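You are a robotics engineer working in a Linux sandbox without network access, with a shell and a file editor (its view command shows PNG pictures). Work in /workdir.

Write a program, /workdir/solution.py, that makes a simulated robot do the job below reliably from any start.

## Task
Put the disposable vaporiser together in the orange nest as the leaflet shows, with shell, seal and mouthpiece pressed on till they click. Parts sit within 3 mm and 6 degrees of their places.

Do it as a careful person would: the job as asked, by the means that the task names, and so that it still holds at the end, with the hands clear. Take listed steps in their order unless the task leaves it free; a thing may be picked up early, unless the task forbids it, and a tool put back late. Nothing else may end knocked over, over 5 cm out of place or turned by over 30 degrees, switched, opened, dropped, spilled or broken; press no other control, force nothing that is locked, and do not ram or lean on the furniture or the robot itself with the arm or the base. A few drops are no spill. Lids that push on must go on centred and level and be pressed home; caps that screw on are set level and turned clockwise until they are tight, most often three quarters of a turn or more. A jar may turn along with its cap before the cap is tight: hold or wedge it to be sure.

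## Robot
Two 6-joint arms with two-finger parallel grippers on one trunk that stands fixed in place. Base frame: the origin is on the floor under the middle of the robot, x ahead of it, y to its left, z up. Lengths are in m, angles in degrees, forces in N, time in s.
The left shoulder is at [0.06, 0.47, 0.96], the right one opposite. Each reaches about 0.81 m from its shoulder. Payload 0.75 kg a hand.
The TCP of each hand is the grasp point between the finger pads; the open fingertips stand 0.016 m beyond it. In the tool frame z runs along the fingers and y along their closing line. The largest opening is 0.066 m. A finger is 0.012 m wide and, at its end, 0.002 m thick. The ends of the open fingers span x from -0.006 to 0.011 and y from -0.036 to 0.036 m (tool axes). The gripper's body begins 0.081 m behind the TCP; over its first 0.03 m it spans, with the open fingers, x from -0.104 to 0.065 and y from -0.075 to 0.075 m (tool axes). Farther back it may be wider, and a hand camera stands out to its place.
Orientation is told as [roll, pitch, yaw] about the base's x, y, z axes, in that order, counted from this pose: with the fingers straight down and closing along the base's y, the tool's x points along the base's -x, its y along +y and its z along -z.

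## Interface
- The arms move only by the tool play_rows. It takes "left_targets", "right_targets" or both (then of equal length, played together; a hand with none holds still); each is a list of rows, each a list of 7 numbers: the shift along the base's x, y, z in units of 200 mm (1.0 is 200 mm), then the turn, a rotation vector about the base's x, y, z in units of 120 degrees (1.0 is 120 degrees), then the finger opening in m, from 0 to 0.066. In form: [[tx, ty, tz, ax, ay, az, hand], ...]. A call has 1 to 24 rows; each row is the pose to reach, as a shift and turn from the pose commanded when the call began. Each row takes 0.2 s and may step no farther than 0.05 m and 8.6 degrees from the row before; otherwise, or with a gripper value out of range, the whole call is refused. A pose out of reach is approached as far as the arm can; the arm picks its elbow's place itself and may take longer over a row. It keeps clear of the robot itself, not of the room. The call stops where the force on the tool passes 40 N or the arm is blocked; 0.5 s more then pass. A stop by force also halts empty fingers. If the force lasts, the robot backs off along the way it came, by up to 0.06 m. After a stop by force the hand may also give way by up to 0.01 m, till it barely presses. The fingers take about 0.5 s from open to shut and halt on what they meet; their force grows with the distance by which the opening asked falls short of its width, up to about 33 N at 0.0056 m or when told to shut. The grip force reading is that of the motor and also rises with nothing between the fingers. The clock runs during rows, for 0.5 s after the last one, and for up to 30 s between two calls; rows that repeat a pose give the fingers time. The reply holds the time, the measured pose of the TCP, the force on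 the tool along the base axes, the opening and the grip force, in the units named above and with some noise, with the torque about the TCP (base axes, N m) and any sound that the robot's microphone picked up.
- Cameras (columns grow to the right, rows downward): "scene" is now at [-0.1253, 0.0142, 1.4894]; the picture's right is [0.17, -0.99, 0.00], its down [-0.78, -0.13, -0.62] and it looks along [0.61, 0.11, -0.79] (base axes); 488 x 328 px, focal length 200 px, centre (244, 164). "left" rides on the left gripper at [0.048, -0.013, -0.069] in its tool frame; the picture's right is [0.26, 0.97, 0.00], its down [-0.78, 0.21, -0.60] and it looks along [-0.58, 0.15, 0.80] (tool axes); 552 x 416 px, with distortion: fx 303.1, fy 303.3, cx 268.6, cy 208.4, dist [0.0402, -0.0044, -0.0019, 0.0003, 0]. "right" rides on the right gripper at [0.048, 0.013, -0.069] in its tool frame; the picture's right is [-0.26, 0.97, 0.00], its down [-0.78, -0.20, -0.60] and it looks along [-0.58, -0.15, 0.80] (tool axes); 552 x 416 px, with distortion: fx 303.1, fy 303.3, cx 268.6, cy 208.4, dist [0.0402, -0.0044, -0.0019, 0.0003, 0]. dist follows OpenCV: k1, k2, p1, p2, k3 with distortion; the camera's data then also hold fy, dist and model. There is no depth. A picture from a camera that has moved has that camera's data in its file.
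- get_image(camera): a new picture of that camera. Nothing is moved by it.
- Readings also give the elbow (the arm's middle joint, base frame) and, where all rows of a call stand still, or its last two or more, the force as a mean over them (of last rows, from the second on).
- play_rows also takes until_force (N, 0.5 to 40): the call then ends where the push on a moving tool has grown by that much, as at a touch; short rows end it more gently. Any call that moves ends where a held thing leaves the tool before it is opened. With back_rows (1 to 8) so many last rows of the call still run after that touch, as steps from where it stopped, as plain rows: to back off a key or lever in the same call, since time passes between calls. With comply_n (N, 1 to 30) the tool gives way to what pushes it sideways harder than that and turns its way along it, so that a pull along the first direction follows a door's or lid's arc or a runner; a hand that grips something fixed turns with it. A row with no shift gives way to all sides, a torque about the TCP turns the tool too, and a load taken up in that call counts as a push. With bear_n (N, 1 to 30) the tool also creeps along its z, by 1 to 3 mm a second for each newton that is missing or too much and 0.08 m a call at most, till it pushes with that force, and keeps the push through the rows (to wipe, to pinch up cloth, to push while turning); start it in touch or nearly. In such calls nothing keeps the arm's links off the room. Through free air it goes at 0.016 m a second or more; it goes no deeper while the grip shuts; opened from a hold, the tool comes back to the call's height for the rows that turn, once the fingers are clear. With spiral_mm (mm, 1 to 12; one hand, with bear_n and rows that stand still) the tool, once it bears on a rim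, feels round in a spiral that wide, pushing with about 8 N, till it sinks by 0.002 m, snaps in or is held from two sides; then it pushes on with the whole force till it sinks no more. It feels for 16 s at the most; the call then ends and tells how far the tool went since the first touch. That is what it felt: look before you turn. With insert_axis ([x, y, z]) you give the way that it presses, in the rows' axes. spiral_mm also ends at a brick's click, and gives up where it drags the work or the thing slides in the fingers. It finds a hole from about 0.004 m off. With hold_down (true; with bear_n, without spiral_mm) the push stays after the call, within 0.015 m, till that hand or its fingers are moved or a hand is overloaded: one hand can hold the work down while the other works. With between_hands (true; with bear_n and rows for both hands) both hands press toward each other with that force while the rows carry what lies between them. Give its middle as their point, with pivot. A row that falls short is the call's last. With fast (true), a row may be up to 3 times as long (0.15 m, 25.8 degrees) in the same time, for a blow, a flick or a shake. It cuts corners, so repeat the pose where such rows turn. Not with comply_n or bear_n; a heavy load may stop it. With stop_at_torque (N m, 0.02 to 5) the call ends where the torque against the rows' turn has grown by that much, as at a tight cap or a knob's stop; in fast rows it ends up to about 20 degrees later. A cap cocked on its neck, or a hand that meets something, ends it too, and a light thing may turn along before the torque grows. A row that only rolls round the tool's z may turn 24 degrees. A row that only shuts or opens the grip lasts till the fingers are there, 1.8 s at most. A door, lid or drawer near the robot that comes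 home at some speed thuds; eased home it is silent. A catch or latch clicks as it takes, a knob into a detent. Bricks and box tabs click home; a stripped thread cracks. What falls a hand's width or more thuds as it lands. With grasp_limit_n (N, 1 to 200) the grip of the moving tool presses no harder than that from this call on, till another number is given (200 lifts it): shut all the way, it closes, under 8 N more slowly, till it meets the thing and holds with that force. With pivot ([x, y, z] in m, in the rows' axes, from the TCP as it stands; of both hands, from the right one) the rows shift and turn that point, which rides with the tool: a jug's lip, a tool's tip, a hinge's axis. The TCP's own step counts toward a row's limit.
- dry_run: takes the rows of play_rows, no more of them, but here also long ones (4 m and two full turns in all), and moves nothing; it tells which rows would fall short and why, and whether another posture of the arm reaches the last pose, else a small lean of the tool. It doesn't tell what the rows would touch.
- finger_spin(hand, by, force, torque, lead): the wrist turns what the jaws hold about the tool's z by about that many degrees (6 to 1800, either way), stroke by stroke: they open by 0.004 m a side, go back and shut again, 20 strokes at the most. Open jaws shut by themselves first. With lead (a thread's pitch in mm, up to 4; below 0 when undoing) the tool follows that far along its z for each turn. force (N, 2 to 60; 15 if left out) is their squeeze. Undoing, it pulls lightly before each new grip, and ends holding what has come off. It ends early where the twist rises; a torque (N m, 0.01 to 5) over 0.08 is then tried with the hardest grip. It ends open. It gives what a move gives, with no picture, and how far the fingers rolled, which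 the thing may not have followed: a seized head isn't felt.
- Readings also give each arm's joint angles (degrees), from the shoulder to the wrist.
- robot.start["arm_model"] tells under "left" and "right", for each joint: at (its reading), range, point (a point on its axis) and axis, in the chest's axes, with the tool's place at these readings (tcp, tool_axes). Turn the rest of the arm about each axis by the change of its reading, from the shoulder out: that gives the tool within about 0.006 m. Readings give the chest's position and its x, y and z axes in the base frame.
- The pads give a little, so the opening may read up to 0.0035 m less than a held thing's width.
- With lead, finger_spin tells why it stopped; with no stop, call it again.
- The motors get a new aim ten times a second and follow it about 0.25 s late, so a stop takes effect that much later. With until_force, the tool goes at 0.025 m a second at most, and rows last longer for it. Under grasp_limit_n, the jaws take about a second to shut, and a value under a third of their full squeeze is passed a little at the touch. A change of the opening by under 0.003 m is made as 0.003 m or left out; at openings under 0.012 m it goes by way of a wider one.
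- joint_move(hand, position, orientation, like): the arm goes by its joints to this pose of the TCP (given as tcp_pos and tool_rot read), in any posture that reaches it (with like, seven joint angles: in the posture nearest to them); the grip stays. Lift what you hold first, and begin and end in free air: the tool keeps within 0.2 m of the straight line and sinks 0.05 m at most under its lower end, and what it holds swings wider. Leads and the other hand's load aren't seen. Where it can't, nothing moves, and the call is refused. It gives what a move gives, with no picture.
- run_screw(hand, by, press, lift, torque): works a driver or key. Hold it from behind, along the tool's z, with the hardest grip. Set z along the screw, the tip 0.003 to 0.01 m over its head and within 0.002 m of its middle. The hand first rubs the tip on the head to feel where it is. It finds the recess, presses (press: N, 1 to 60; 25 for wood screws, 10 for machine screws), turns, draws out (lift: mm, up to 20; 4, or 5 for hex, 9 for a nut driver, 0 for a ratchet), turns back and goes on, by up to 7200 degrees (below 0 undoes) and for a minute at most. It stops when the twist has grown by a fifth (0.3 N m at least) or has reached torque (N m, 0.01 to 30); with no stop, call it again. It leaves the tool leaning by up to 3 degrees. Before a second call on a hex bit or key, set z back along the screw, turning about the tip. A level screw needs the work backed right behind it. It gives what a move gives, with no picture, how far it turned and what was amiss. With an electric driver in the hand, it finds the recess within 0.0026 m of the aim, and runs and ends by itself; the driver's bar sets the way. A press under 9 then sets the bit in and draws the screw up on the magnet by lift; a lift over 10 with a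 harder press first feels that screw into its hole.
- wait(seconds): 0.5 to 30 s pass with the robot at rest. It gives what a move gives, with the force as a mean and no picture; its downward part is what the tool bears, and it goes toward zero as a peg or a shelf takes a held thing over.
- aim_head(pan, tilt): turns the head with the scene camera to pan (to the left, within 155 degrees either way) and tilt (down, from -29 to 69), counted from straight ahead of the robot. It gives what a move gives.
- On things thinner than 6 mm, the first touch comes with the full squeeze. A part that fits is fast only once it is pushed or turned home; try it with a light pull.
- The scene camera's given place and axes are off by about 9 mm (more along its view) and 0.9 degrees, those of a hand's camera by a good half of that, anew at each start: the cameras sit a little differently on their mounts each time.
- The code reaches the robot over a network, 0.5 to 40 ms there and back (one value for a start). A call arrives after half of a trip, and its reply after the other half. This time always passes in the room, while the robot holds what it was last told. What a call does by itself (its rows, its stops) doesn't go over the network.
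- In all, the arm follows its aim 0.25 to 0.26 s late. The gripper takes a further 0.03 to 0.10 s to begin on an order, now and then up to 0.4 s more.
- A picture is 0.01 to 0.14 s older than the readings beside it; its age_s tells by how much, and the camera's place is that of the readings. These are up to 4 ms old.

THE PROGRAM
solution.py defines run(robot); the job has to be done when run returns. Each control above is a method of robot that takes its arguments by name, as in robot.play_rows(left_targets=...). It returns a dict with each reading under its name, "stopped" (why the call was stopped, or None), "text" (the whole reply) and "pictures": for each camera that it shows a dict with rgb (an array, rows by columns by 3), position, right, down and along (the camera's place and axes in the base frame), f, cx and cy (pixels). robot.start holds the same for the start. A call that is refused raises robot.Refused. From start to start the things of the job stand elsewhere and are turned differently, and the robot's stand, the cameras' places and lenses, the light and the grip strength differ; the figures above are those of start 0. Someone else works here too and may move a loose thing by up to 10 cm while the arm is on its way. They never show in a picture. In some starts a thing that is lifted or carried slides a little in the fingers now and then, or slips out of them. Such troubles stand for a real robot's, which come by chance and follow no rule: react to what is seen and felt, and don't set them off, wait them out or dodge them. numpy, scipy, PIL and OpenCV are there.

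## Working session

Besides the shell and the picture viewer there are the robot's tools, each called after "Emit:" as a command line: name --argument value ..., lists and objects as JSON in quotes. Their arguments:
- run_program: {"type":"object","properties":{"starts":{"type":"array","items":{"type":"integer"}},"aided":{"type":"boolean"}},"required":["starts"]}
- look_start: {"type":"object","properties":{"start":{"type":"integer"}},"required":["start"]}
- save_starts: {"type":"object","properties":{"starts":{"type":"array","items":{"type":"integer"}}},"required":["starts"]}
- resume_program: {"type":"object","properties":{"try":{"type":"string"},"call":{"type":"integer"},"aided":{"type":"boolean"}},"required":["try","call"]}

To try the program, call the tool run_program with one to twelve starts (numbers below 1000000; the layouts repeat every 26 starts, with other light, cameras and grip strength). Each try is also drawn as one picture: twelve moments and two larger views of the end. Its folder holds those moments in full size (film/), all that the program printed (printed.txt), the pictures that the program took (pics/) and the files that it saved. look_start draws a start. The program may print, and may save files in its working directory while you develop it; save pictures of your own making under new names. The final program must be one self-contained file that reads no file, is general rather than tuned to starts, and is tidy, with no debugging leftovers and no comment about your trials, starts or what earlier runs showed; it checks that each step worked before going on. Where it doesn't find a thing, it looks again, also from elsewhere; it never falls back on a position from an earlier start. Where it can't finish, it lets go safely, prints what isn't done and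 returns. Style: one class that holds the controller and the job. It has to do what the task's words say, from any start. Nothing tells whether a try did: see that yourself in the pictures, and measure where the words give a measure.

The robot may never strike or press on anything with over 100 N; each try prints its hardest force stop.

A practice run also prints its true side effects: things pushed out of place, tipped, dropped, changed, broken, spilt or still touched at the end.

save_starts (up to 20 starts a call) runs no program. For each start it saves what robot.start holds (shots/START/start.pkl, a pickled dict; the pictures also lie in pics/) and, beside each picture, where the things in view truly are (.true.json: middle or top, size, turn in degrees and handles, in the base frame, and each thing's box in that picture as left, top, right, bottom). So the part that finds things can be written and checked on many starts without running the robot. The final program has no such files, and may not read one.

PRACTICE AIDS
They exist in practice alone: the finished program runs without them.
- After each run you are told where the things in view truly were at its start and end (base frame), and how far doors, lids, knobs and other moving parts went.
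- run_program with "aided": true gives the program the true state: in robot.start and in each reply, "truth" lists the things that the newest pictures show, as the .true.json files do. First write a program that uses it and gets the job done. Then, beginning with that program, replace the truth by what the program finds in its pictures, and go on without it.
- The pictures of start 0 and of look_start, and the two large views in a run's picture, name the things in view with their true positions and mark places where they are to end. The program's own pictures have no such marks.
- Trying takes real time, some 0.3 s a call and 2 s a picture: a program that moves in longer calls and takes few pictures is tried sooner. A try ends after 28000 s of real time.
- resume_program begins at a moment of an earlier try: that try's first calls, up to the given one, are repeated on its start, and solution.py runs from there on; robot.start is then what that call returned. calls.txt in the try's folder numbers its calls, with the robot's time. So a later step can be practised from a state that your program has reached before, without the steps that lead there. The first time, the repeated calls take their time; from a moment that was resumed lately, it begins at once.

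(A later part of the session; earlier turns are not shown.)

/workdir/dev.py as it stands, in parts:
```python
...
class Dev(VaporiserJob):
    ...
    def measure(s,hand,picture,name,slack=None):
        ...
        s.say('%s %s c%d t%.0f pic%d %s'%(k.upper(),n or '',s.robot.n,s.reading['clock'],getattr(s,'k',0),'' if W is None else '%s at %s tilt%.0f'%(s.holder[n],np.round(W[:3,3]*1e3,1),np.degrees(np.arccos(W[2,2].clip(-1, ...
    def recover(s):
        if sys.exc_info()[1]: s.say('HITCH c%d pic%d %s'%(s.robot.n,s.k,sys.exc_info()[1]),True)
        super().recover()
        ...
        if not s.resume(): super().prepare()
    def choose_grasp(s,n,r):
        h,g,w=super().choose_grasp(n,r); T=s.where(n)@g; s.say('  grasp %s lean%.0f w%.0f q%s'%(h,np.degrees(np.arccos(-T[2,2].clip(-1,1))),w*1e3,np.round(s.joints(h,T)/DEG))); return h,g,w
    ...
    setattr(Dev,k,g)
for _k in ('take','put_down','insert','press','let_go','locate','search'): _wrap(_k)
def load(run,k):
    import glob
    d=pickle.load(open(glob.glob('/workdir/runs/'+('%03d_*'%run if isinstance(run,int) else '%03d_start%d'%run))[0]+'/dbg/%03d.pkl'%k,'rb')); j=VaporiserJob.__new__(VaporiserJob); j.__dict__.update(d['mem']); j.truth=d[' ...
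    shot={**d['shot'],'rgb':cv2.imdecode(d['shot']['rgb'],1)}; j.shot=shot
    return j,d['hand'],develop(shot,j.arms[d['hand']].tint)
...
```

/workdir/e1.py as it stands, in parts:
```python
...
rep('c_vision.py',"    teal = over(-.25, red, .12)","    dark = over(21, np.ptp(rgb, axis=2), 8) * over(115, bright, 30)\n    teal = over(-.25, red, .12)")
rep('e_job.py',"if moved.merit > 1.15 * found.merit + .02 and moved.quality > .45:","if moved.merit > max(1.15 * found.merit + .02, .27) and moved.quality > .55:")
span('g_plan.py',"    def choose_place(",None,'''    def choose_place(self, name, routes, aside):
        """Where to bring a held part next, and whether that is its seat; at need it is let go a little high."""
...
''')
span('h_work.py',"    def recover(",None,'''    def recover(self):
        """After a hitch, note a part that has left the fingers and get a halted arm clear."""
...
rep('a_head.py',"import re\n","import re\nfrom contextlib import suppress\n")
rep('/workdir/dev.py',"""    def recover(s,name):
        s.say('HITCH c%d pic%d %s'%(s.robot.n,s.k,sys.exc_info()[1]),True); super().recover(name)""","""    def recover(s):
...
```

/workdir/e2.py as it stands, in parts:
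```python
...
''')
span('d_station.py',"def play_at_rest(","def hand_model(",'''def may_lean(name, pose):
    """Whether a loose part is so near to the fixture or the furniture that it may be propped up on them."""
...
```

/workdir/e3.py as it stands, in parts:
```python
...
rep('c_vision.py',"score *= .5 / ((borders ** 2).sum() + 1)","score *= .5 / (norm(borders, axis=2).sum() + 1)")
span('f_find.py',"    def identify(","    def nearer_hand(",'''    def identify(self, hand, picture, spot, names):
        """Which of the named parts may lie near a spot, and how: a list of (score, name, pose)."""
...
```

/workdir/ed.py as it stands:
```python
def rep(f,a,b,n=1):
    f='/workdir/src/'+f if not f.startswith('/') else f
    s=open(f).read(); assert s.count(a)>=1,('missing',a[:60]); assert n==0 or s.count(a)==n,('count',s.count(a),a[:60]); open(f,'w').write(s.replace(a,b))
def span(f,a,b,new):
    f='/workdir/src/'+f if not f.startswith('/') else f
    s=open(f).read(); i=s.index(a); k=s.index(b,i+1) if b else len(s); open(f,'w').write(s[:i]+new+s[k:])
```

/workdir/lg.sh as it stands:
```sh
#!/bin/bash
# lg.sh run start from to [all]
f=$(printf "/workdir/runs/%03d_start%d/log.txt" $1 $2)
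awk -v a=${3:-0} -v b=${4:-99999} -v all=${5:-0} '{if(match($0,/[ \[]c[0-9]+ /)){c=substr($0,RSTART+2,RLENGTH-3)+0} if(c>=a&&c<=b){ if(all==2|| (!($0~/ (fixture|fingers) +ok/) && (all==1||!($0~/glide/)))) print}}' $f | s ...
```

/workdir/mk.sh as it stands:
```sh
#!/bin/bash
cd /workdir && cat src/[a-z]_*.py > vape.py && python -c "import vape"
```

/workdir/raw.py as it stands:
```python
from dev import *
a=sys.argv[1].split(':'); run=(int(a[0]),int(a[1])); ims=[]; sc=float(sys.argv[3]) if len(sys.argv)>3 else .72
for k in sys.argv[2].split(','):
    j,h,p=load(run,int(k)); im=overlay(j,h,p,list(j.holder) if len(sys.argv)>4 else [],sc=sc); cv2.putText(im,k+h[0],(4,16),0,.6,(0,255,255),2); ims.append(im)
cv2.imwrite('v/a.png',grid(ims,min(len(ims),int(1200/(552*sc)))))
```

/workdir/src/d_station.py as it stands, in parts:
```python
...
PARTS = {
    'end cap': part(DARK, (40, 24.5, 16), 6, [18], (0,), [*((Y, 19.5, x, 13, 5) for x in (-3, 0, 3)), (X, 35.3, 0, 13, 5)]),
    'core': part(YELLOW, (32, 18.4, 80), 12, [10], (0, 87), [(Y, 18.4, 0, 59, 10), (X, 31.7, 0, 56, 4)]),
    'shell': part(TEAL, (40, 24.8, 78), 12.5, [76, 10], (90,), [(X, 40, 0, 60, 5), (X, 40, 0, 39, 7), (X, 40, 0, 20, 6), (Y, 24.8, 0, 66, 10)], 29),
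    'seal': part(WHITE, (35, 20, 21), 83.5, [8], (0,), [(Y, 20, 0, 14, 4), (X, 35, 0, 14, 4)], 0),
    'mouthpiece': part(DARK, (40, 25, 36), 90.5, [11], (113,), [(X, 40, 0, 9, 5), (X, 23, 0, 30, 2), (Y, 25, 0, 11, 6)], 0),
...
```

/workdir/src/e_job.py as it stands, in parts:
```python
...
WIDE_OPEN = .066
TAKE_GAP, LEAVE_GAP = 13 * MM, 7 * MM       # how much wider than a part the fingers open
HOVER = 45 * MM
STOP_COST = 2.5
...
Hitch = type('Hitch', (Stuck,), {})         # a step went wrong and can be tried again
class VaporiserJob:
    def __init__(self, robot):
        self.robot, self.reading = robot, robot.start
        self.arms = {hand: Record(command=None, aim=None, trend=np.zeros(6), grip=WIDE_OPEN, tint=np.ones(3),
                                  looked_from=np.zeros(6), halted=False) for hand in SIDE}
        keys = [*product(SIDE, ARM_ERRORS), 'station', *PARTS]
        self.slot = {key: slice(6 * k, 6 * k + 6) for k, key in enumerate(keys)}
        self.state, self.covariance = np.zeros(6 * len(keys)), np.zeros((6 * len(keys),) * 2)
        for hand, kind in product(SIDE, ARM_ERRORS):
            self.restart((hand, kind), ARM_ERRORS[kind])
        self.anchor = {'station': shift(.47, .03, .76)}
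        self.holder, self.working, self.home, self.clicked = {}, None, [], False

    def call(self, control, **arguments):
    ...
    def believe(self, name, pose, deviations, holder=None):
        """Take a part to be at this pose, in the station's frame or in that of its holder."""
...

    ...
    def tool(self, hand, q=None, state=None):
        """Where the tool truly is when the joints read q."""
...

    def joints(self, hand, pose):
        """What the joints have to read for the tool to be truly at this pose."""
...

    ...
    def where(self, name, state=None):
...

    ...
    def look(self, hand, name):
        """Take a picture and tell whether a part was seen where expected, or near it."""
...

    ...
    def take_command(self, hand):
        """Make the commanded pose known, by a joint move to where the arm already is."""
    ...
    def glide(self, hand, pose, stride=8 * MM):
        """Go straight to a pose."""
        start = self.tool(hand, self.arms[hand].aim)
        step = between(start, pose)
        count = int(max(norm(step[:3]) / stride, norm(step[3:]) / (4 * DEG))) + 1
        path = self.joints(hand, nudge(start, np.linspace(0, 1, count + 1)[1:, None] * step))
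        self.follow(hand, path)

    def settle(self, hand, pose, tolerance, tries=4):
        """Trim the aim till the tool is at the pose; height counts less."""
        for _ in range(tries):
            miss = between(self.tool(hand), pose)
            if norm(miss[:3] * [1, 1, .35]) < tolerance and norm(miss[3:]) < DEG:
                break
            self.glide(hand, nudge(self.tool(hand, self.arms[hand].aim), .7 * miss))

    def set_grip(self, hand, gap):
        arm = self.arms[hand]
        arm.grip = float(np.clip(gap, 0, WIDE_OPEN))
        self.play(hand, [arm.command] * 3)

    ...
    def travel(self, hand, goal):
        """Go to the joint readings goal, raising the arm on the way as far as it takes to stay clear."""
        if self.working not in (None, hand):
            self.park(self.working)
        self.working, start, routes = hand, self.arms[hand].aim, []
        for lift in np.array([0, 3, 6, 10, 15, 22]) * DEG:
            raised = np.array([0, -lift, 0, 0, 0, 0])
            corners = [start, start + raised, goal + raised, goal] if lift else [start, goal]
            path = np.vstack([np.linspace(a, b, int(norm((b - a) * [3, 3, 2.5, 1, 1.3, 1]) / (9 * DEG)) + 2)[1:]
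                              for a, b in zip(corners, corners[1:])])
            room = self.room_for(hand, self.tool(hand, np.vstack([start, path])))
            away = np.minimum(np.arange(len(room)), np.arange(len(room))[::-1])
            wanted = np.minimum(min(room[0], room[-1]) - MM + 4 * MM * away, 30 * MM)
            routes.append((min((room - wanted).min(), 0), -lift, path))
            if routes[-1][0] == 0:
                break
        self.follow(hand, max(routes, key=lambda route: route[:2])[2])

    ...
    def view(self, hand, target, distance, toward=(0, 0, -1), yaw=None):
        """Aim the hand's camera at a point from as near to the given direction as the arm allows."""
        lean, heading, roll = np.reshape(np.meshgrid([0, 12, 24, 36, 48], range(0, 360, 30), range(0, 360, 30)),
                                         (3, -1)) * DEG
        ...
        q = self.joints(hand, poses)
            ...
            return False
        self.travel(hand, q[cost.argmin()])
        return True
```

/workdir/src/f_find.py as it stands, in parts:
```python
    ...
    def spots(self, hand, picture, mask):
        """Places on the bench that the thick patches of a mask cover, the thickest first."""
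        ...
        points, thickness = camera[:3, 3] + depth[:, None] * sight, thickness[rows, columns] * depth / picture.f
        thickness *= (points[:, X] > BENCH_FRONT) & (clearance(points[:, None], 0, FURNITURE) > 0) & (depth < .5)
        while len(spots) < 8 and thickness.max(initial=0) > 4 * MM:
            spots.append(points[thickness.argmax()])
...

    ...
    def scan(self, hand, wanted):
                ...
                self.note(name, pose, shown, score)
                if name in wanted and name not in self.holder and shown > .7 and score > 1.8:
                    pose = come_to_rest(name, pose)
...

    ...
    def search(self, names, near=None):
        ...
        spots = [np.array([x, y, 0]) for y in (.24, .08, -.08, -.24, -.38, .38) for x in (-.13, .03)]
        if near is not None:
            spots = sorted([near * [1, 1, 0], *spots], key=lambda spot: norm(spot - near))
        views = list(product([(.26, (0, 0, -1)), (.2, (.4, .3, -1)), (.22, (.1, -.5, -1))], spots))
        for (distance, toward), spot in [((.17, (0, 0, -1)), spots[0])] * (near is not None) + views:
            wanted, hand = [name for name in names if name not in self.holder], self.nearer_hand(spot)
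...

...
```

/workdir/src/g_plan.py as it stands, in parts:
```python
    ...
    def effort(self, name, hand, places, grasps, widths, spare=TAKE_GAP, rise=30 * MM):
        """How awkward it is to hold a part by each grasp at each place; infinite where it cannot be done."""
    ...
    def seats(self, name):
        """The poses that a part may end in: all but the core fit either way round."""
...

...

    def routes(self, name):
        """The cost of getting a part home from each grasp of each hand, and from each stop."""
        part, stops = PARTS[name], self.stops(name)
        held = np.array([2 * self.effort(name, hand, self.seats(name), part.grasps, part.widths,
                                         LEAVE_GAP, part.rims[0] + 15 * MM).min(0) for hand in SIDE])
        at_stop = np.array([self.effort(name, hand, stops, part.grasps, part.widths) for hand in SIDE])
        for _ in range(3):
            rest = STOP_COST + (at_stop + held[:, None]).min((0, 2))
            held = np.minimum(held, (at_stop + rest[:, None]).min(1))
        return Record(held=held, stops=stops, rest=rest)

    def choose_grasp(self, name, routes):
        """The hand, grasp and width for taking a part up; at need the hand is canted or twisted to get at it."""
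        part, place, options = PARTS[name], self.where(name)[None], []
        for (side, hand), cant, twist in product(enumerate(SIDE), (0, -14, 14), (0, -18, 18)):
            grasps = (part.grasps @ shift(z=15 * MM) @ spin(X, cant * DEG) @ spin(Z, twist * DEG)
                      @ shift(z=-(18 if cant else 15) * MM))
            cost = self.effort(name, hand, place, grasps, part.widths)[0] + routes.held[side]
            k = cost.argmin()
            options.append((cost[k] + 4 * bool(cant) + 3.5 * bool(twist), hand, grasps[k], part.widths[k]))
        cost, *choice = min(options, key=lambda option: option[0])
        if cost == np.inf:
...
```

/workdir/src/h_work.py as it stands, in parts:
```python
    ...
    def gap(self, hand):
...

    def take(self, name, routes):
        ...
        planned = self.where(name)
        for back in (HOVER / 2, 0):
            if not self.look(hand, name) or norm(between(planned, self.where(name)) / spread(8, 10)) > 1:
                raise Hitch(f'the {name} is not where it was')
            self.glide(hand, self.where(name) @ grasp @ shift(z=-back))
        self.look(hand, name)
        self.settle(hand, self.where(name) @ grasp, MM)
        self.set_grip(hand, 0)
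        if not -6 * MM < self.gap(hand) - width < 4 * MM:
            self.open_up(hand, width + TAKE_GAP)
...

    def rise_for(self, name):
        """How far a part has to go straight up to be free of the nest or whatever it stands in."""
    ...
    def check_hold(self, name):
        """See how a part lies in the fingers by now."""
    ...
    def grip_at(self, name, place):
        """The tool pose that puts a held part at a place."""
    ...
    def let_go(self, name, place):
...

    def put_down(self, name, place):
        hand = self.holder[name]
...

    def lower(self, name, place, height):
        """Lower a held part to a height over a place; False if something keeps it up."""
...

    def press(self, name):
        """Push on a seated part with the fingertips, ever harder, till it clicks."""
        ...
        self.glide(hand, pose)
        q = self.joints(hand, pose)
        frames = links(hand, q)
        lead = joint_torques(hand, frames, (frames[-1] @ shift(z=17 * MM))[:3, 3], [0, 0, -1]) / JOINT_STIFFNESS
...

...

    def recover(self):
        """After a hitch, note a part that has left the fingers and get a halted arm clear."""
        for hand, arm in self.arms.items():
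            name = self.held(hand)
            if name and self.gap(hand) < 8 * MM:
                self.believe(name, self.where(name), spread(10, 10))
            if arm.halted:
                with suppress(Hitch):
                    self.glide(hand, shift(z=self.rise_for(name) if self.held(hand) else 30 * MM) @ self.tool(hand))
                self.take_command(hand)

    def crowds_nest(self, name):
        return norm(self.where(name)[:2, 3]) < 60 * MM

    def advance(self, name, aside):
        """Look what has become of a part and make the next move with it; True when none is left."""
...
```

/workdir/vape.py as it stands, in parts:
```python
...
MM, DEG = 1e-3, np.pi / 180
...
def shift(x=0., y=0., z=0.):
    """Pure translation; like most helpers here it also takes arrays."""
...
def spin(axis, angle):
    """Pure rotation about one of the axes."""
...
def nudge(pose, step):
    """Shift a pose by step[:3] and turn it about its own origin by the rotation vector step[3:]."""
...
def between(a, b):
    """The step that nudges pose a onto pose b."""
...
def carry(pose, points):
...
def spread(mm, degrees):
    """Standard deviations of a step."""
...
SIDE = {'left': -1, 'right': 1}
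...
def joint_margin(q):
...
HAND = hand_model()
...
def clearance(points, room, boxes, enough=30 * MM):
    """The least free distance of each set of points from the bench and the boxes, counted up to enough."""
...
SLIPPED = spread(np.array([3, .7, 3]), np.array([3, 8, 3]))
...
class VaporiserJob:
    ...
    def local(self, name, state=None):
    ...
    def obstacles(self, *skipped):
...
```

```bash
cd /workdir && export OMP_NUM_THREADS=1 OPENBLAS_NUM_THREADS=1 && cat > e4.py <<'E'
from ed import *
rep('f_find.py',"shown > .7 and score > 1.8","shown > .7 and score > 1.6")
rep('f_find.py',"(depth < .5)","(depth < .38)")
rep('f_find.py',"len(spots) < 8","len(spots) < 12")
rep('f_find.py',"""        for (distance, toward), spot in [((.17, (0, 0, -1)), spots[0])] * (near is not None) + views:""","""        if near is not None:
            views[1:1] = [((.17, toward), spots[0]) for toward in [(.5, .3, -1), (0, -.5, -1)]]
            views.insert(0, ((.17, (0, 0, -1)), spots[0]))
        for (distance, toward), spot in views:""")
rep('d_station.py',"[*((Y, 19.5, x, 13, 5) for x in (-3, 0, 3)), (X, 35.3, 0, 13, 5)]","[*((Y, 19.5, x, 12, 1.5) for x in (-3, 0, 3)), (X, 35.3, 0, 12, 1.5)]")
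rep('d_station.py',"12.5, [76, 10]","12.5, [71, 10]")
# arm trim, wide-open views
rep('e_job.py',"Record(command=None, aim=None, trend=np.zeros(6), grip=WIDE_OPEN, tint=np.ones(3),\n                                  looked_from=np.zeros(6), halted=False)","Record(command=None, aim=None, trend=np.zeros(6), trim=np.zeros(6), grip=WIDE_OPEN,\n                                  tint=np.ones(3), looked_from=np.zeros(6), halted=False)")
rep('e_job.py',"self.holder, self.working, self.home, self.clicked = {}, None, [], False","self.holder, self.working, self.home, self.clicked = {}, None, [], False\n        self.tried = {name: [] for name in PARTS}")
rep('e_job.py',"step = between(start, pose)\n","step = between(start, nudge(pose, self.arms[hand].trim))\n")
span('e_job.py',"    def settle(","    def set_grip(",'''    def steer(self, hand, pose, gain):
        """Trim the aim by what the tool is off a pose."""
        arm, limit = self.arms[hand], spread(3, 1.5)
        arm.trim = np.clip(arm.trim + gain * between(self.tool(hand), pose), -limit, limit)

    def settle(self, hand, pose, tolerance):
        """Go to a pose and trim the aim till the tool is there; height counts less."""
        for _ in range(5):
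            self.glide(hand, pose)
            miss = between(self.tool(hand), pose)
            if norm(miss[:3] * [1, 1, .5]) < tolerance and norm(miss[3:]) < DEG:
                break
            self.steer(hand, pose, .6)

''')
rep('e_job.py',"        self.working, start, routes = hand, self.arms[hand].aim, []\n","        self.working, start, routes = hand, self.arms[hand].aim, []\n        self.arms[hand].trim = np.zeros(6)\n")
rep('e_job.py',"""        self.travel(hand, q[cost.argmin()])
        return True""","""        self.travel(hand, q[cost.argmin()])
        if self.arms[hand].grip < WIDE_OPEN and not self.held(hand):
            self.set_grip(hand, WIDE_OPEN)
        return True""")
span('g_plan.py',"    def routes(","    def choose_grasp(",'''    def routes(self, name):
        """The cost of getting a part home from each grasp of each hand, and from each stop.

        A grasp is dearer if it fails once the part has tipped a little in it, or if it has been tried before.
        """
        part, stops, held = PARTS[name], self.stops(name), []
        for hand in SIDE:
            cost = [self.effort(name, hand, self.seats(name), part.grasps @ spin(Y, tip * DEG), part.widths,
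                                LEAVE_GAP, part.rims[0] + 15 * MM).min(0) for tip in (0, -4, 4)]
            held.append(2 * cost[0] + 1.5 * np.isinf(cost).sum(0))
        worn = np.zeros((len(SIDE), len(part.grasps)))
        for hand, grasp in self.tried[name]:
            worn[list(SIDE).index(hand)] += 2 * ((part.grasps * grasp)[:, :3, :3].sum((1, 2)) > 2.9)
        at_stop = np.array([self.effort(name, hand, stops, part.grasps, part.widths) for hand in SIDE])
        held = held + worn
        for _ in range(3):
            rest = STOP_COST + (at_stop + held[:, None]).min((0, 2))
            held = np.minimum(held, (at_stop + rest[:, None]).min(1) + worn)
        return Record(held=held, stops=stops, rest=rest)

''')
rep('h_work.py',"""        for back in (HOVER / 2, 0):
            if not self.look(hand, name) or norm(between(planned, self.where(name)) / spread(8, 10)) > 1:
                raise Hitch(f'the {name} is not where it was')
            self.glide(hand, self.where(name) @ grasp @ shift(z=-back))
        self.look(hand, name)
        self.settle(hand, self.where(name) @ grasp, MM)
        self.set_grip(hand, 0)
""","""        for back in (HOVER / 2, 4 * MM):
            if not self.look(hand, name) or norm(between(planned, self.where(name)) / spread(8, 10)) > 1:
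                raise Hitch(f'the {name} is not where it was')
            pose = self.where(name) @ grasp @ shift(z=-back)
            self.glide(hand, pose)
            self.steer(hand, pose, .5)
        self.look(hand, name)
        self.settle(hand, self.where(name) @ grasp, MM)
        self.tried[name].append((hand, grasp))
        self.set_grip(hand, 0)
""")
span('h_work.py',"    def put_down(","    def press(",'''    def lower(self, name, place, start, end, firmness=4):
        """Lower a held part over a place in short steps, feeling for resistance; tells how high it stays."""
        hand = self.holder[name]
        for height in np.linspace(start, end, int((start - end) / (3 * MM)) + 2)[1:]:
            pose = self.grip_at(name, shift(z=height) @ place)
            self.glide(hand, pose)
            lag = (self.tool(hand) - pose)[Z, 3] / MM
            if lag + (self.reading[f'{hand}_wrist_force'][Z] - 2) / 3 > firmness:
                break
            self.steer(hand, pose, np.array([.3, .3, 0, .3, .3, .3]))
        return (self.where(name) - place)[Z, 3]

    def put_down(self, name, place):
        hand = self.holder[name]
        self.travel(hand, self.joints(hand, self.grip_at(name, shift(z=25 * MM) @ place)))
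        self.check_hold(name)
        self.glide(hand, self.grip_at(name, shift(z=8 * MM) @ place))
        self.lower(name, place, 8 * MM, -MM, 3)
        self.let_go(name, place)

    def pass_rim(self, name, seat, rim, goal):
        """Get a held part past a rim and down to the height goal; where it is stopped, lift it and aim anew."""
        hand, above = self.holder[name], rim + 5 * MM
        for attempt, (x, y) in enumerate([(0, 0), (0, 0), (1, 0), (-1, 0), (0, 1), (0, -1)]):
            aim = shift(1.3 * x * MM, 1.3 * y * MM) @ seat
            self.glide(hand, self.grip_at(name, shift(z=above) @ aim))
            self.check_hold(name)
            self.settle(hand, self.grip_at(name, shift(z=above) @ aim), .8 * MM)
            if self.lower(name, aim, above, goal or -3 * MM, 4 + attempt / 3) < goal + 3.5 * MM:
                return
        self.glide(hand, self.grip_at(name, shift(z=PARTS[name].rims[0] + 15 * MM) @ seat))
        raise Hitch(f'the {name} does not go in')

    def insert(self, name, seat):
        """Line a held part up over its seat and slide it in."""
        hand, rims = self.holder[name], PARTS[name].rims
        self.travel(hand, self.joints(hand, self.grip_at(name, shift(z=rims[0] + 15 * MM) @ seat)))
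        self.check_hold(name)
        for rim, goal in zip(rims, [*(rims[1:] + 5 * MM), 0]):
            self.pass_rim(name, seat, rim, goal)
        self.let_go(name, seat)

''')
span('h_work.py',"    def recover(","    def crowds_nest(",'''    def recover(self):
        """After a hitch, get a halted arm clear and note a part that has left the fingers."""
        for hand, arm in self.arms.items():
            name = self.held(hand)
            place = self.where(name) if name else None
            if arm.halted:
                with suppress(Hitch):
                    self.glide(hand, shift(z=self.rise_for(name) if name else 30 * MM) @ self.tool(hand))
                self.take_command(hand)
            if name and self.gap(hand) < 8 * MM:
                if norm(place[:2, 3]) < 15 * MM:
                    place = min(self.seats(name), key=lambda seat: norm(between(seat, place)))
                self.believe(name, place, spread(2, 3))

''')
rep('/workdir/dev.py',"j.truth=d['truth']\n","j.truth=d['truth']; j.__dict__.setdefault('tried',{n:[] for n in PARTS})\n")
rep('/workdir/dev.py',"'take','put_down','insert',","'take','put_down','insert','pass_rim',")
E
python e4.py && ./mk.sh && grep -n "settle\|glide" src/h_work.py
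```

```text
17:            self.glide(hand, pose)
20:        self.settle(hand, self.where(name) @ grasp, MM)
31:        self.glide(hand, shift(z=rise) @ self.tool(hand))
52:        self.glide(hand, self.tool(hand) @ shift(z=-HOVER / 2))
64:            self.glide(hand, pose)
75:        self.glide(hand, self.grip_at(name, shift(z=8 * MM) @ place))
84:            self.glide(hand, self.grip_at(name, shift(z=above) @ aim))
86:            self.settle(hand, self.grip_at(name, shift(z=above) @ aim), .8 * MM)
89:        self.glide(hand, self.grip_at(name, shift(z=PARTS[name].rims[0] + 15 * MM) @ seat))
114:        self.glide(hand, shift(z=6 * MM) @ self.where(name) @ part.presses[k])
117:        self.settle(hand, shift(z=6 * MM) @ pose, .7 * MM)
118:        self.glide(hand, pose)
126:        self.glide(hand, shift(z=25 * MM) @ pose)
145:                    self.glide(hand, shift(z=self.rise_for(name) if name else 30 * MM) @ self.tool(hand))
```

```bash
cd /workdir && python - <<'E'
from ed import *
rep('h_work.py',"        q = self.joints(hand, pose)\n        frames","        q = self.arms[hand].aim\n        frames")
E
./mk.sh
```

```text
(no output)
```

Emit:
run_program --starts '[7,10,25,19,22,24]' --aided true

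```text
start 7: the program ran to its end; ended at 1232 s after 690 calls; force stops 0; side effects: none; picture: runs/023_start7/film.png
truly, at the start (base frame, m): end cap middle [0.369, -0.076, 0.768], turned 161.0 degrees; filled core middle [0.47, 0.16, 0.806], turned -90.0 degrees; teal shell middle [0.458, -0.124, 0.772], turned 13.0 degrees; top seal middle [0.389, 0.14, 0.771], turned -16.0 degrees; mouthpiece middle [0.376, 0.08, 0.771], turned -130.0 degrees; belt start key middle [0.59, -0.072, 0.825], slid to -0.0 (shut 0.0, open 0.005); belt stop key middle [0.59, -0.135, 0.825], slid to -0.0 (shut 0.0, open 0.005); counter zero key middle [0.59, -0.198, 0.825], slid to -0.0 (shut 0.0, open 0.005); emergency stop middle [0.583, -0.275, 0.843], slid to -0.0 (shut 0.0, open 0.009); main switch of the belt middle [0.698, -0.072, 0.825], turned to 90.0 degrees (shut 0.0, open 90.0); belt speed dial middle [0.698, -0.148, 0.825], turned to 70.0 degrees (shut 0.0, open 140.0); bench lamp switch middle [0.698, -0.224, 0.825], turned to 90.0 degrees (shut 0.0, open 90.0); reject bin middle [0.66, 0.1, 0.802], turned -90.0 degrees; call lamp switch middle [0.698, -0.3, 0.825], turned to 0.0 degrees (shut 0.0, open 90.0); test key middle [0.569, -0.447, 0.81], slid to -0.0 (shut 0.0, open 0.005)
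truly, at the end (base frame, m): teal shell middle [0.48, 0.03, 0.811], turned 90.0 degrees; top seal middle [0.331, 0.208, 0.771], turned -40.0 degrees; mouthpiece middle [0.376, 0.08, 0.771], turned -130.0 degrees; test key middle [0.569, -0.447, 0.81], slid to -0.0 (shut 0.0, open 0.005); emergency stop middle [0.583, -0.275, 0.843], slid to -0.0 (shut 0.0, open 0.009); tester power switch middle [0.623, -0.447, 0.81], turned to 90.0 degrees (shut 0.0, open 90.0)
truly, parts that move: belt start key slides from 0 (shut) to 5 (open) mm: -0 at the start, -0 to -0 on the way, -0 at the end; belt stop key slides from 0 (shut) to 5 (open) mm: -0 at the start, -0 to -0 on the way, -0 at the end; counter zero key slides from 0 (shut) to 5 (open) mm: -0 at the start, -0 to -0 on the way, -0 at the end; emergency stop slides from 0 (shut) to 9 (open) mm: -0 at the start, -0 to -0 on the way, -0 at the end; main switch of the belt turns from 0 (shut) to 90 (open) degrees: 90 at the start, 90 to 90 on the way, 90 at the end; belt speed dial turns from 0 (shut) to 140 (open) degrees: 70 at the start, 70 to 70 on the way, 70 at the end; bench lamp switch turns from 0 (shut) to 90 (open) degrees: 90 at the start, 90 to 90 on the way, 90 at the end; call lamp switch turns from 0 (shut) to 90 (open) degrees: 0 at the start, 0 to 0 on the way, 0 at the end
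Stopped, as the seal could not be fitted ().
Not fitted: seal, mouthpiece.

start 10: the program ran to its end; ended at 853 s after 408 calls; force stops 0; side effects: none; picture: runs/023_start10/film.png
truly, at the start (base frame, m): end cap middle [0.237, 0.029, 0.768], turned 117.0 degrees; filled core middle [0.42, 0.11, 0.806], turned -90.0 degrees; teal shell middle [0.37, -0.074, 0.776], turned -94.0 degrees; top seal middle [0.329, -0.01, 0.771], turned -139.0 degrees; mouthpiece middle [0.474, -0.017, 0.772], turned 65.0 degrees; belt stop key middle [0.54, -0.185, 0.825], slid to -0.0 (shut 0.0, open 0.005); counter zero key middle [0.54, -0.248, 0.825], slid to -0.0 (shut 0.0, open 0.005); belt start key middle [0.54, -0.122, 0.825], slid to -0.0 (shut 0.0, open 0.005); emergency stop middle [0.533, -0.325, 0.843], slid to -0.0 (shut 0.0, open 0.009); belt speed dial middle [0.648, -0.198, 0.825], turned to 70.0 degrees (shut 0.0, open 140.0); main switch of the belt middle [0.648, -0.122, 0.825], turned to 90.0 degrees (shut 0.0, open 90.0); bench lamp switch middle [0.648, -0.274, 0.825], turned to 90.0 degrees (shut 0.0, open 90.0); call lamp switch middle [0.648, -0.35, 0.825], turned to 0.0 degrees (shut 0.0, open 90.0); reject bin middle [0.61, 0.05, 0.802], turned -90.0 degrees; tester power switch middle [0.573, -0.497, 0.81], turned to 90.0 degrees (shut 0.0, open 90.0)
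truly, at the end (base frame, m): teal shell middle [0.43, -0.02, 0.811], turned 90.0 degrees; mouthpiece middle [0.43, -0.02, 0.868], turned 91.0 degrees; emergency stop middle [0.533, -0.325, 0.843], slid to -0.0 (shut 0.0, open 0.009); test key middle [0.519, -0.497, 0.81], slid to -0.0 (shut 0.0, open 0.005); counter zero key middle [0.54, -0.248, 0.825], slid to -0.0 (shut 0.0, open 0.005); tester power switch middle [0.573, -0.497, 0.81], turned to 90.0 degrees (shut 0.0, open 90.0); call lamp switch middle [0.648, -0.35, 0.825], turned to 0.0 degrees (shut 0.0, open 90.0); bench lamp switch middle [0.648, -0.274, 0.825], turned to 90.0 degrees (shut 0.0, open 90.0); top second parts cabinet drawer middle [0.725, 0.418, 0.929], slid to 0.0 (shut 0.0, open 0.125)
truly, parts that move: belt stop key slides from 0 (shut) to 5 (open) mm: -0 at the start, -0 to -0 on the way, -0 at the end; counter zero key slides from 0 (shut) to 5 (open) mm: -0 at the start, -0 to -0 on the way, -0 at the end; belt start key slides from 0 (shut) to 5 (open) mm: -0 at the start, -0 to -0 on the way, -0 at the end; emergency stop slides from 0 (shut) to 9 (open) mm: -0 at the start, -0 to -0 on the way, -0 at the end; belt speed dial turns from 0 (shut) to 140 (open) degrees: 70 at the start, 70 to 70 on the way, 70 at the end; main switch of the belt turns from 0 (shut) to 90 (open) degrees: 90 at the start, 90 to 90 on the way, 90 at the end; bench lamp switch turns from 0 (shut) to 90 (open) degrees: 90 at the start, 90 to 90 on the way, 90 at the end; call lamp switch turns from 0 (shut) to 90 (open) degrees: 0 at the start, 0 to 0 on the way, 0 at the end
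The vaporiser is put together.

start 25: the program ran to its end; ended at 961 s after 454 calls; force stops 0; side effects: none; picture: runs/023_start25/film.png
truly, at the start (base frame, m): end cap middle [0.395, 0.059, 0.768], turned -20.0 degrees; filled core middle [0.47, 0.06, 0.806], turned -90.0 degrees; teal shell middle [0.418, -0.167, 0.772], turned -9.0 degrees; top seal middle [0.41, -0.001, 0.771], turned 100.0 degrees; mouthpiece middle [0.525, -0.232, 0.772], turned 107.0 degrees; emergency stop middle [0.583, -0.375, 0.843], slid to -0.0 (shut 0.0, open 0.009); counter zero key middle [0.59, -0.298, 0.825], slid to -0.0 (shut 0.0, open 0.005); belt stop key middle [0.59, -0.235, 0.825], slid to -0.0 (shut 0.0, open 0.005); bench lamp switch middle [0.698, -0.324, 0.825], turned to 90.0 degrees (shut 0.0, open 90.0); belt speed dial middle [0.698, -0.248, 0.825], turned to 70.0 degrees (shut 0.0, open 140.0); call lamp switch middle [0.698, -0.4, 0.825], turned to 0.0 degrees (shut 0.0, open 90.0); main switch of the belt middle [0.698, -0.172, 0.825], turned to 90.0 degrees (shut 0.0, open 90.0); tester power switch middle [0.623, -0.547, 0.81], turned to 90.0 degrees (shut 0.0, open 90.0)
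truly, at the end (base frame, m): teal shell middle [0.48, -0.07, 0.811], turned 90.0 degrees; top seal middle [0.48, -0.07, 0.853], turned -90.0 degrees; mouthpiece middle [0.48, -0.07, 0.868], turned 90.0 degrees; emergency stop middle [0.583, -0.375, 0.843], slid to -0.0 (shut 0.0, open 0.009); test key middle [0.569, -0.547, 0.81], slid to -0.0 (shut 0.0, open 0.005); counter zero key middle [0.59, -0.298, 0.825], slid to -0.0 (shut 0.0, open 0.005); tester power switch middle [0.623, -0.547, 0.81], turned to 90.0 degrees (shut 0.0, open 90.0)
truly, parts that move: emergency stop slides from 0 (shut) to 9 (open) mm: -0 at the start, -0 to -0 on the way, -0 at the end; counter zero key slides from 0 (shut) to 5 (open) mm: -0 at the start, -0 to -0 on the way, -0 at the end; belt stop key slides from 0 (shut) to 5 (open) mm: -0 at the start, -0 to -0 on the way, -0 at the end; bench lamp switch turns from 0 (shut) to 90 (open) degrees: 90 at the start, 90 to 90 on the way, 90 at the end; belt speed dial turns from 0 (shut) to 140 (open) degrees: 70 at the start, 70 to 70 on the way, 70 at the end; call lamp switch turns from 0 (shut) to 90 (open) degrees: 0 at the start, 0 to 0 on the way, 0 at the end; main switch of the belt turns from 0 (shut) to 90 (open) degrees: 90 at the start, 90 to 90 on the way, 90 at the end; tester power switch turns from 0 (shut) to 90 (open) degrees: 90 at the start, 90 to 90 on the way, 90 at the end
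HITCH c267 pic59 the seal is not where it was
The vaporiser is put together.

start 19: the program ran to its end; ended at 786 s after 402 calls; force stops 0; side effects: none; picture: runs/023_start19/film.png
truly, at the start (base frame, m): end cap middle [0.255, 0.257, 0.768], turned 124.0 degrees; filled core middle [0.42, 0.21, 0.806], turned -90.0 degrees; teal shell middle [0.415, -0.011, 0.776], turned 157.0 degrees; top seal middle [0.307, 0.26, 0.771], turned -88.0 degrees; mouthpiece middle [0.331, -0.038, 0.771], turned 173.0 degrees; top third parts cabinet drawer middle [0.725, 0.421, 0.929], slid to 0.0 (shut 0.0, open 0.125); top right parts cabinet drawer middle [0.725, 0.324, 0.929], slid to 0.0 (shut 0.0, open 0.125); top second parts cabinet drawer middle [0.725, 0.519, 0.929], slid to 0.0 (shut 0.0, open 0.125); middle third parts cabinet drawer middle [0.725, 0.421, 0.858], slid to 0.0 (shut 0.0, open 0.125); belt start key middle [0.54, -0.022, 0.825], slid to -0.0 (shut 0.0, open 0.005); middle right parts cabinet drawer middle [0.725, 0.324, 0.858], slid to 0.0 (shut 0.0, open 0.125); belt stop key middle [0.54, -0.085, 0.825], slid to -0.0 (shut 0.0, open 0.005); middle second parts cabinet drawer middle [0.725, 0.519, 0.858], slid to 0.0 (shut 0.0, open 0.125); counter zero key middle [0.54, -0.148, 0.825], slid to -0.0 (shut 0.0, open 0.005); wick sleeve middle [0.686, 0.51, 0.774], turned 82.0 degrees; wick sleeve middle [0.679, 0.526, 0.774], turned 98.0 degrees
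truly, at the end (base frame, m): end cap middle [0.43, 0.08, 0.774], turned 90.0 degrees; teal shell middle [0.43, 0.08, 0.811], turned 90.0 degrees; mouthpiece middle [0.43, 0.08, 0.868], turned 90.0 degrees; test key middle [0.519, -0.397, 0.81], slid to -0.0 (shut 0.0, open 0.005); tester power switch middle [0.573, -0.397, 0.81], turned to 90.0 degrees (shut 0.0, open 90.0); emergency stop middle [0.533, -0.225, 0.843], slid to -0.0 (shut 0.0, open 0.009); top third parts cabinet drawer middle [0.725, 0.421, 0.929], slid to 0.0 (shut 0.0, open 0.125); call lamp switch middle [0.648, -0.25, 0.825], turned to 0.0 degrees (shut 0.0, open 90.0); top right parts cabinet drawer middle [0.725, 0.324, 0.929], slid to 0.0 (shut 0.0, open 0.125)
truly, parts that move: top third parts cabinet drawer slides from 0 (shut) to 125 (open) mm: 0 at the start, 0 to 0 on the way, 0 at the end; top right parts cabinet drawer slides from 0 (shut) to 125 (open) mm: 0 at the start, 0 to 0 on the way, 0 at the end; top second parts cabinet drawer slides from 0 (shut) to 125 (open) mm: 0 at the start, 0 to 0 on the way, 0 at the end; middle third parts cabinet drawer slides from 0 (shut) to 125 (open) mm: 0 at the start, 0 to 0 on the way, 0 at the end; belt start key slides from 0 (shut) to 5 (open) mm: -0 at the start, -0 to -0 on the way, -0 at the end; middle right parts cabinet drawer slides from 0 (shut) to 125 (open) mm: 0 at the start, 0 to 0 on the way, 0 at the end; belt stop key slides from 0 (shut) to 5 (open) mm: -0 at the start, -0 to -0 on the way, -0 at the end; middle second parts cabinet drawer slides from 0 (shut) to 125 (open) mm: 0 at the start, 0 to 0 on the way, 0 at the end
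The vaporiser is put together.

start 22: the program ran to its end; ended at 969 s after 404 calls; force stops 0; side effects: none; picture: runs/023_start22/film.png
truly, at the start (base frame, m): end cap middle [0.483, -0.134, 0.768], turned -119.0 degrees; filled core middle [0.47, 0.16, 0.806], turned -90.0 degrees; teal shell middle [0.376, -0.084, 0.772], turned 95.0 degrees; top seal middle [0.385, 0.005, 0.771], turned -97.0 degrees; mouthpiece middle [0.475, -0.063, 0.771], turned -83.0 degrees; emergency stop middle [0.583, -0.275, 0.843], slid to -0.0 (shut 0.0, open 0.009); counter zero key middle [0.59, -0.198, 0.825], slid to -0.0 (shut 0.0, open 0.005); belt stop key middle [0.59, -0.135, 0.825], slid to -0.0 (shut 0.0, open 0.005); bench lamp switch middle [0.698, -0.224, 0.825], turned to 90.0 degrees (shut 0.0, open 90.0); test key middle [0.569, -0.447, 0.81], slid to -0.0 (shut 0.0, open 0.005); belt speed dial middle [0.698, -0.148, 0.825], turned to 70.0 degrees (shut 0.0, open 140.0); call lamp switch middle [0.698, -0.3, 0.825], turned to 0.0 degrees (shut 0.0, open 90.0); main switch of the belt middle [0.698, -0.072, 0.825], turned to 90.0 degrees (shut 0.0, open 90.0); tester power switch middle [0.623, -0.447, 0.81], turned to 90.0 degrees (shut 0.0, open 90.0); reject bin middle [0.66, 0.1, 0.802], turned -90.0 degrees
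truly, at the end (base frame, m): teal shell middle [0.48, 0.03, 0.812], turned 90.0 degrees; top seal middle [0.385, 0.005, 0.771], turned -97.0 degrees; mouthpiece middle [0.475, -0.063, 0.771], turned -83.0 degrees; test key middle [0.569, -0.447, 0.81], slid to -0.0 (shut 0.0, open 0.005); emergency stop middle [0.583, -0.275, 0.843], slid to -0.0 (shut 0.0, open 0.009); tester power switch middle [0.623, -0.447, 0.81], turned to 90.0 degrees (shut 0.0, open 90.0)
truly, parts that move: emergency stop slides from 0 (shut) to 9 (open) mm: -0 at the start, -0 to -0 on the way, -0 at the end; counter zero key slides from 0 (shut) to 5 (open) mm: -0 at the start, -0 to -0 on the way, -0 at the end; belt stop key slides from 0 (shut) to 5 (open) mm: -0 at the start, -0 to -0 on the way, -0 at the end; bench lamp switch turns from 0 (shut) to 90 (open) degrees: 90 at the start, 90 to 90 on the way, 90 at the end; test key slides from 0 (shut) to 5 (open) mm: -0 at the start, -0 to -0 on the way, -0 at the end; belt speed dial turns from 0 (shut) to 140 (open) degrees: 70 at the start, 70 to 70 on the way, 70 at the end; call lamp switch turns from 0 (shut) to 90 (open) degrees: 0 at the start, 0 to 0 on the way, 0 at the end; main switch of the belt turns from 0 (shut) to 90 (open) degrees: 90 at the start, 90 to 90 on the way, 90 at the end
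Stopped, as the shell was not found.
Not fitted: shell, seal, mouthpiece.

start 24: the program ran to its end; ended at 729 s after 287 calls; force stops 0; side effects: none; picture: runs/023_start24/film.png
truly, at the start (base frame, m): end cap middle [0.476, 0.182, 0.768], turned 88.0 degrees; filled core middle [0.42, 0.21, 0.806], turned -90.0 degrees; teal shell middle [0.305, 0.111, 0.772], turned -146.0 degrees; top seal middle [0.278, 0.288, 0.771], turned 2.0 degrees; mouthpiece middle [0.364, -0.13, 0.771], turned -155.0 degrees; belt start key middle [0.54, -0.022, 0.825], slid to -0.0 (shut 0.0, open 0.005); belt stop key middle [0.54, -0.085, 0.825], slid to -0.0 (shut 0.0, open 0.005); reject bin middle [0.61, 0.15, 0.802], turned -90.0 degrees; counter zero key middle [0.54, -0.148, 0.825], slid to -0.0 (shut 0.0, open 0.005); top right parts cabinet drawer middle [0.725, 0.324, 0.929], slid to 0.0 (shut 0.0, open 0.125); emergency stop middle [0.533, -0.225, 0.843], slid to -0.0 (shut 0.0, open 0.009); middle right parts cabinet drawer middle [0.725, 0.324, 0.858], slid to 0.0 (shut 0.0, open 0.125); top third parts cabinet drawer middle [0.725, 0.421, 0.929], slid to 0.0 (shut 0.0, open 0.125); middle third parts cabinet drawer middle [0.725, 0.421, 0.858], slid to 0.0 (shut 0.0, open 0.125); main switch of the belt middle [0.648, -0.022, 0.825], turned to 90.0 degrees (shut 0.0, open 90.0); belt speed dial middle [0.648, -0.098, 0.825], turned to 70.0 degrees (shut 0.0, open 140.0)
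truly, at the end (base frame, m): filled core middle [0.43, 0.08, 0.812], turned -89.0 degrees; teal shell middle [0.305, 0.111, 0.772], turned -146.0 degrees; top seal middle [0.278, 0.288, 0.771], turned 2.0 degrees; mouthpiece middle [0.364, -0.13, 0.771], turned -155.0 degrees; test key middle [0.519, -0.397, 0.81], slid to -0.0 (shut 0.0, open 0.005); tester power switch middle [0.573, -0.397, 0.81], turned to 90.0 degrees (shut 0.0, open 90.0); emergency stop middle [0.533, -0.225, 0.843], slid to -0.0 (shut 0.0, open 0.009); top third parts cabinet drawer middle [0.725, 0.421, 0.929], slid to 0.0 (shut 0.0, open 0.125); call lamp switch middle [0.648, -0.25, 0.825], turned to 0.0 degrees (shut 0.0, open 90.0); top second parts cabinet drawer middle [0.725, 0.518, 0.929], slid to 0.0 (shut 0.0, open 0.125); top right parts cabinet drawer middle [0.725, 0.324, 0.929], slid to 0.0 (shut 0.0, open 0.125)
truly, parts that move: belt start key slides from 0 (shut) to 5 (open) mm: -0 at the start, -0 to -0 on the way, -0 at the end; belt stop key slides from 0 (shut) to 5 (open) mm: -0 at the start, -0 to -0 on the way, -0 at the end; counter zero key slides from 0 (shut) to 5 (open) mm: -0 at the start, -0 to -0 on the way, -0 at the end; top right parts cabinet drawer slides from 0 (shut) to 125 (open) mm: 0 at the start, 0 to 0 on the way, 0 at the end; emergency stop slides from 0 (shut) to 9 (open) mm: -0 at the start, -0 to -0 on the way, -0 at the end; middle right parts cabinet drawer slides from 0 (shut) to 125 (open) mm: 0 at the start, 0 to 0 on the way, 0 at the end; top third parts cabinet drawer slides from 0 (shut) to 125 (open) mm: 0 at the start, 0 to 0 on the way, 0 at the end; middle third parts cabinet drawer slides from 0 (shut) to 125 (open) mm: 0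 at the start, 0 to 0 on the way, 0 at the end
HITCH c83 pic28 the end cap is not where it was
  [c102 play_rows] heard: thud / stopped in row 22 (left hand): the held thing left the tool; the commanded pose is now the measured one
HITCH c102 pic33 the left arm was stopped
Stopped, as the core was not found.
Not fitted: core, shell, seal, mouthpiece.
```

```bash
cd /workdir && export OMP_NUM_THREADS=1 OPENBLAS_NUM_THREADS=1; ./lg.sh 23 24 98 175 | sed -E 's/\|\| n[^E]*//' | cut -c1-125 | grep -vE "^ pic.* ok" | head -32; ./lg.sh 23 24 160 | grep -E "BAD|LOCATE" | head -8|cut -c1-190;  echo; ./lg.sh 23 22 200 | grep -A7 "LET_GO shell" | tail -9 | cut -c1-190; ./lg.sh 23 7 | grep -A1 -E "TAKE seal|PUT_DOWN seal" | grep -E "grasp|PUT" | head -16
```

```text
INSERT end cap c101 t293 pic33 left at [48.7 186.2 39.7] tilt1
 [c102 play_rows] heard: thud / stopped in row 22 (left hand): the held thing left the tool; the commanded pose is now the me
HITCH c102 pic33 the left arm was stopped
LOCATE end cap c104 t302 pic33 None at [12 -17.8 230.5] tilt19
SEARCH c104 t302 pic33 
TAKE end cap c107 t306 pic34 None at [-120.5 -104.4 7.9] tilt0
 grasp left lean0 w20 q[62 51 61 5 68 -156.]
INSERT end cap c118 t332 pic38 left at [-121.3 -102.8 37.7] tilt3
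PASS_RIM end cap c121 t341 pic39 left at [0 -0.1 44.6] tilt0
LET_GO end cap c134 t358 pic40 left at [0 -1.1 12.5] tilt0
LOCATE end cap c136 t361 pic40 None at [0 0 14.] tilt0
CK core call 139 clock 366
LOCATE core c139 t366 pic41 None at [-10 130 46.] tilt0
TAKE core c142 t373 pic42 None at [-10.4 129.8 46.3] tilt0
 grasp left lean0 w32 q[34 28 95 4 57 33.]
INSERT core c153 t391 pic46 left at [-10.8 130.4 75.4] tilt1
PASS_RIM core c155 t395 pic47 left at [-1.7 1.6 78.2] tilt0
LET_GO core c164 t408 pic48 left at [0.4 -0.6 51.9] tilt0
LOCATE core c166 t410 pic48 None at [0 0 52.] tilt0
SEARCH c166 t410 pic48 
LOCATE core c166 t410 pic48 None at [0 0 52.] tilt0

LET_GO shell c255 t539 pic60 left at [0.4 -0.4 53.] tilt0
LOCATE shell c257 t542 pic60 None at [0 0 51.5] tilt0
SEARCH c257 t542 pic60 
 pic61 c260 l core BAD n126 q0.02 m0.02 s1.5 [0.3 -0.1 -0.4 0 0 -0.1] ERR [1.4 -0.2 -1.] y0 t1
 pic62 c262 l core ok n93 q0.51 m0.23 s0.6 [0.1 -0.1 0.1 0.1 0 0.1] ERR [1.5 -0.2 -1.1] y-0 t1
 pic63 c264 l core BAD n142 q0.08 m0.07 s1.9 [0.2 -0.3 -0.5 0 0 -0.1] ERR [1.5 -0.2 -1.1] y-0 t1
 pic64 c266 l core BAD n124 q0.31 m0.21 s2.4 [0.4 0 0.2 -0.3 -0.5 0.1] ERR [1.5 -0.2 -1.1] y-0 t1
 pic65 c268 l core ok n85 q0.49 m0.25 s1.8 [0.2 0.3 0 0.1 -0.2 0.1] ERR [1.4 -0.2 -1.] y-0 t1
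 grasp left lean19 w35 q[53 45 77 -19 72 -48.]
PUT_DOWN seal c288 t577 pic65 left at [-91.8 110.1 42.8] tilt4
 grasp left lean20 w35 q[33 29 108 -1 64 1.]
PUT_DOWN seal c310 t614 pic71 left at [-149.4 260.6 41.9] tilt4
 grasp left lean20 w35 q[33 30 108 -1 64 1.]
PUT_DOWN seal c333 t648 pic77 left at [-149.4 260.8 42.3] tilt3
 grasp left lean20 w35 q[33 29 108 -1 64 1.]
PUT_DOWN seal c355 t680 pic83 left at [-148.7 261.7 44.] tilt4
 grasp left lean20 w35 q[56 28 110 -28 51 -57.]
PUT_DOWN seal c378 t718 pic89 left at [-149.4 177.9 42.6] tilt4
 grasp left lean20 w35 q[33 29 108 -1 64 1.]
PUT_DOWN seal c401 t756 pic95 left at [-151.1 260.8 42.9] tilt4
 grasp left lean20 w35 q[56 28 110 -28 51 -57.]
PUT_DOWN seal c424 t794 pic101 left at [-149.6 177.7 41.8] tilt4
 grasp left lean20 w35 q[33 29 108 -1 64 1.]
PUT_DOWN seal c447 t832 pic107 left at [-150.1 260.2 41.9] tilt4
```

```bash
cd /workdir && export OMP_NUM_THREADS=1 OPENBLAS_NUM_THREADS=1 && cat > t16.py <<'E'
from dev import *
j,h,p=load((23,7),71); n='seal'; j.measure(h,p,n,SLIPPED)
g=inv(j.local(n)); P=PARTS[n]; k=np.argmin([norm(between(x,g)/spread(1,2)) for x in P.grasps]); print('off',between(P.grasps[k],g)*U)
for name,G in (('nominal',P.grasps[k]),('actual',g)):
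  for s in j.seats(n):
    T=s@G; st=np.array([T,T@shift(z=-HOVER),shift(z=P.rims[0]+.015)@T]); q=j.joints(h,st)
    print(name,np.round(q[0]/DEG),'margin',np.round(joint_margin(q)/DEG),'room',[np.round(1e3*clearance(carry(T,HAND.points+HAND.opens*(.034+e))[None],HAND.room,j.obstacles(n),.01)[0],1) for e in(0,.007)])
r=j.routes(n)
for side in(0,1):
    o=np.argsort(r.held[side])[:6]; print([(int(k//72),int(k%72//2*10),round(r.held[side][k],1)) for k in o])
E
python t16.py; python raw.py 23:7 69,70,71 .72 o
```

```text
off [ 0.25  0.5  -1.37  0.72 -3.4   0.04]
nominal [  52.   50.   50.  -19.   69. -125.] margin [16. 21. 17.] room [np.float64(0.4), np.float64(0.8)]
nominal [ 42.  71.  11.  12. 114.  44.] margin [-15. -15. -15.] room [np.float64(0.5), np.float64(0.8)]
actual [  52.   47.   56.  -18.   63. -124.] margin [19. 24. 20.] room [np.float64(-1.7), np.float64(-1.0)]
actual [ 43.  71.  11.  10. 116.  45.] margin [-15. -15. -15.] room [np.float64(-1.7), np.float64(-0.6)]
[(1, 20, np.float64(6.7)), (1, 340, np.float64(6.7)), (1, 0, np.float64(9.6)), (1, 0, np.float64(9.6)), (0, 0, np.float64(9.7)), (0, 0, np.float64(9.7))]
[(1, 10, np.float64(10.1)), (1, 350, np.float64(10.1)), (1, 340, np.float64(10.2)), (1, 20, np.float64(10.2)), (0, 10, np.float64(10.4)), (0, 350, np.float64(10.4))]
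```

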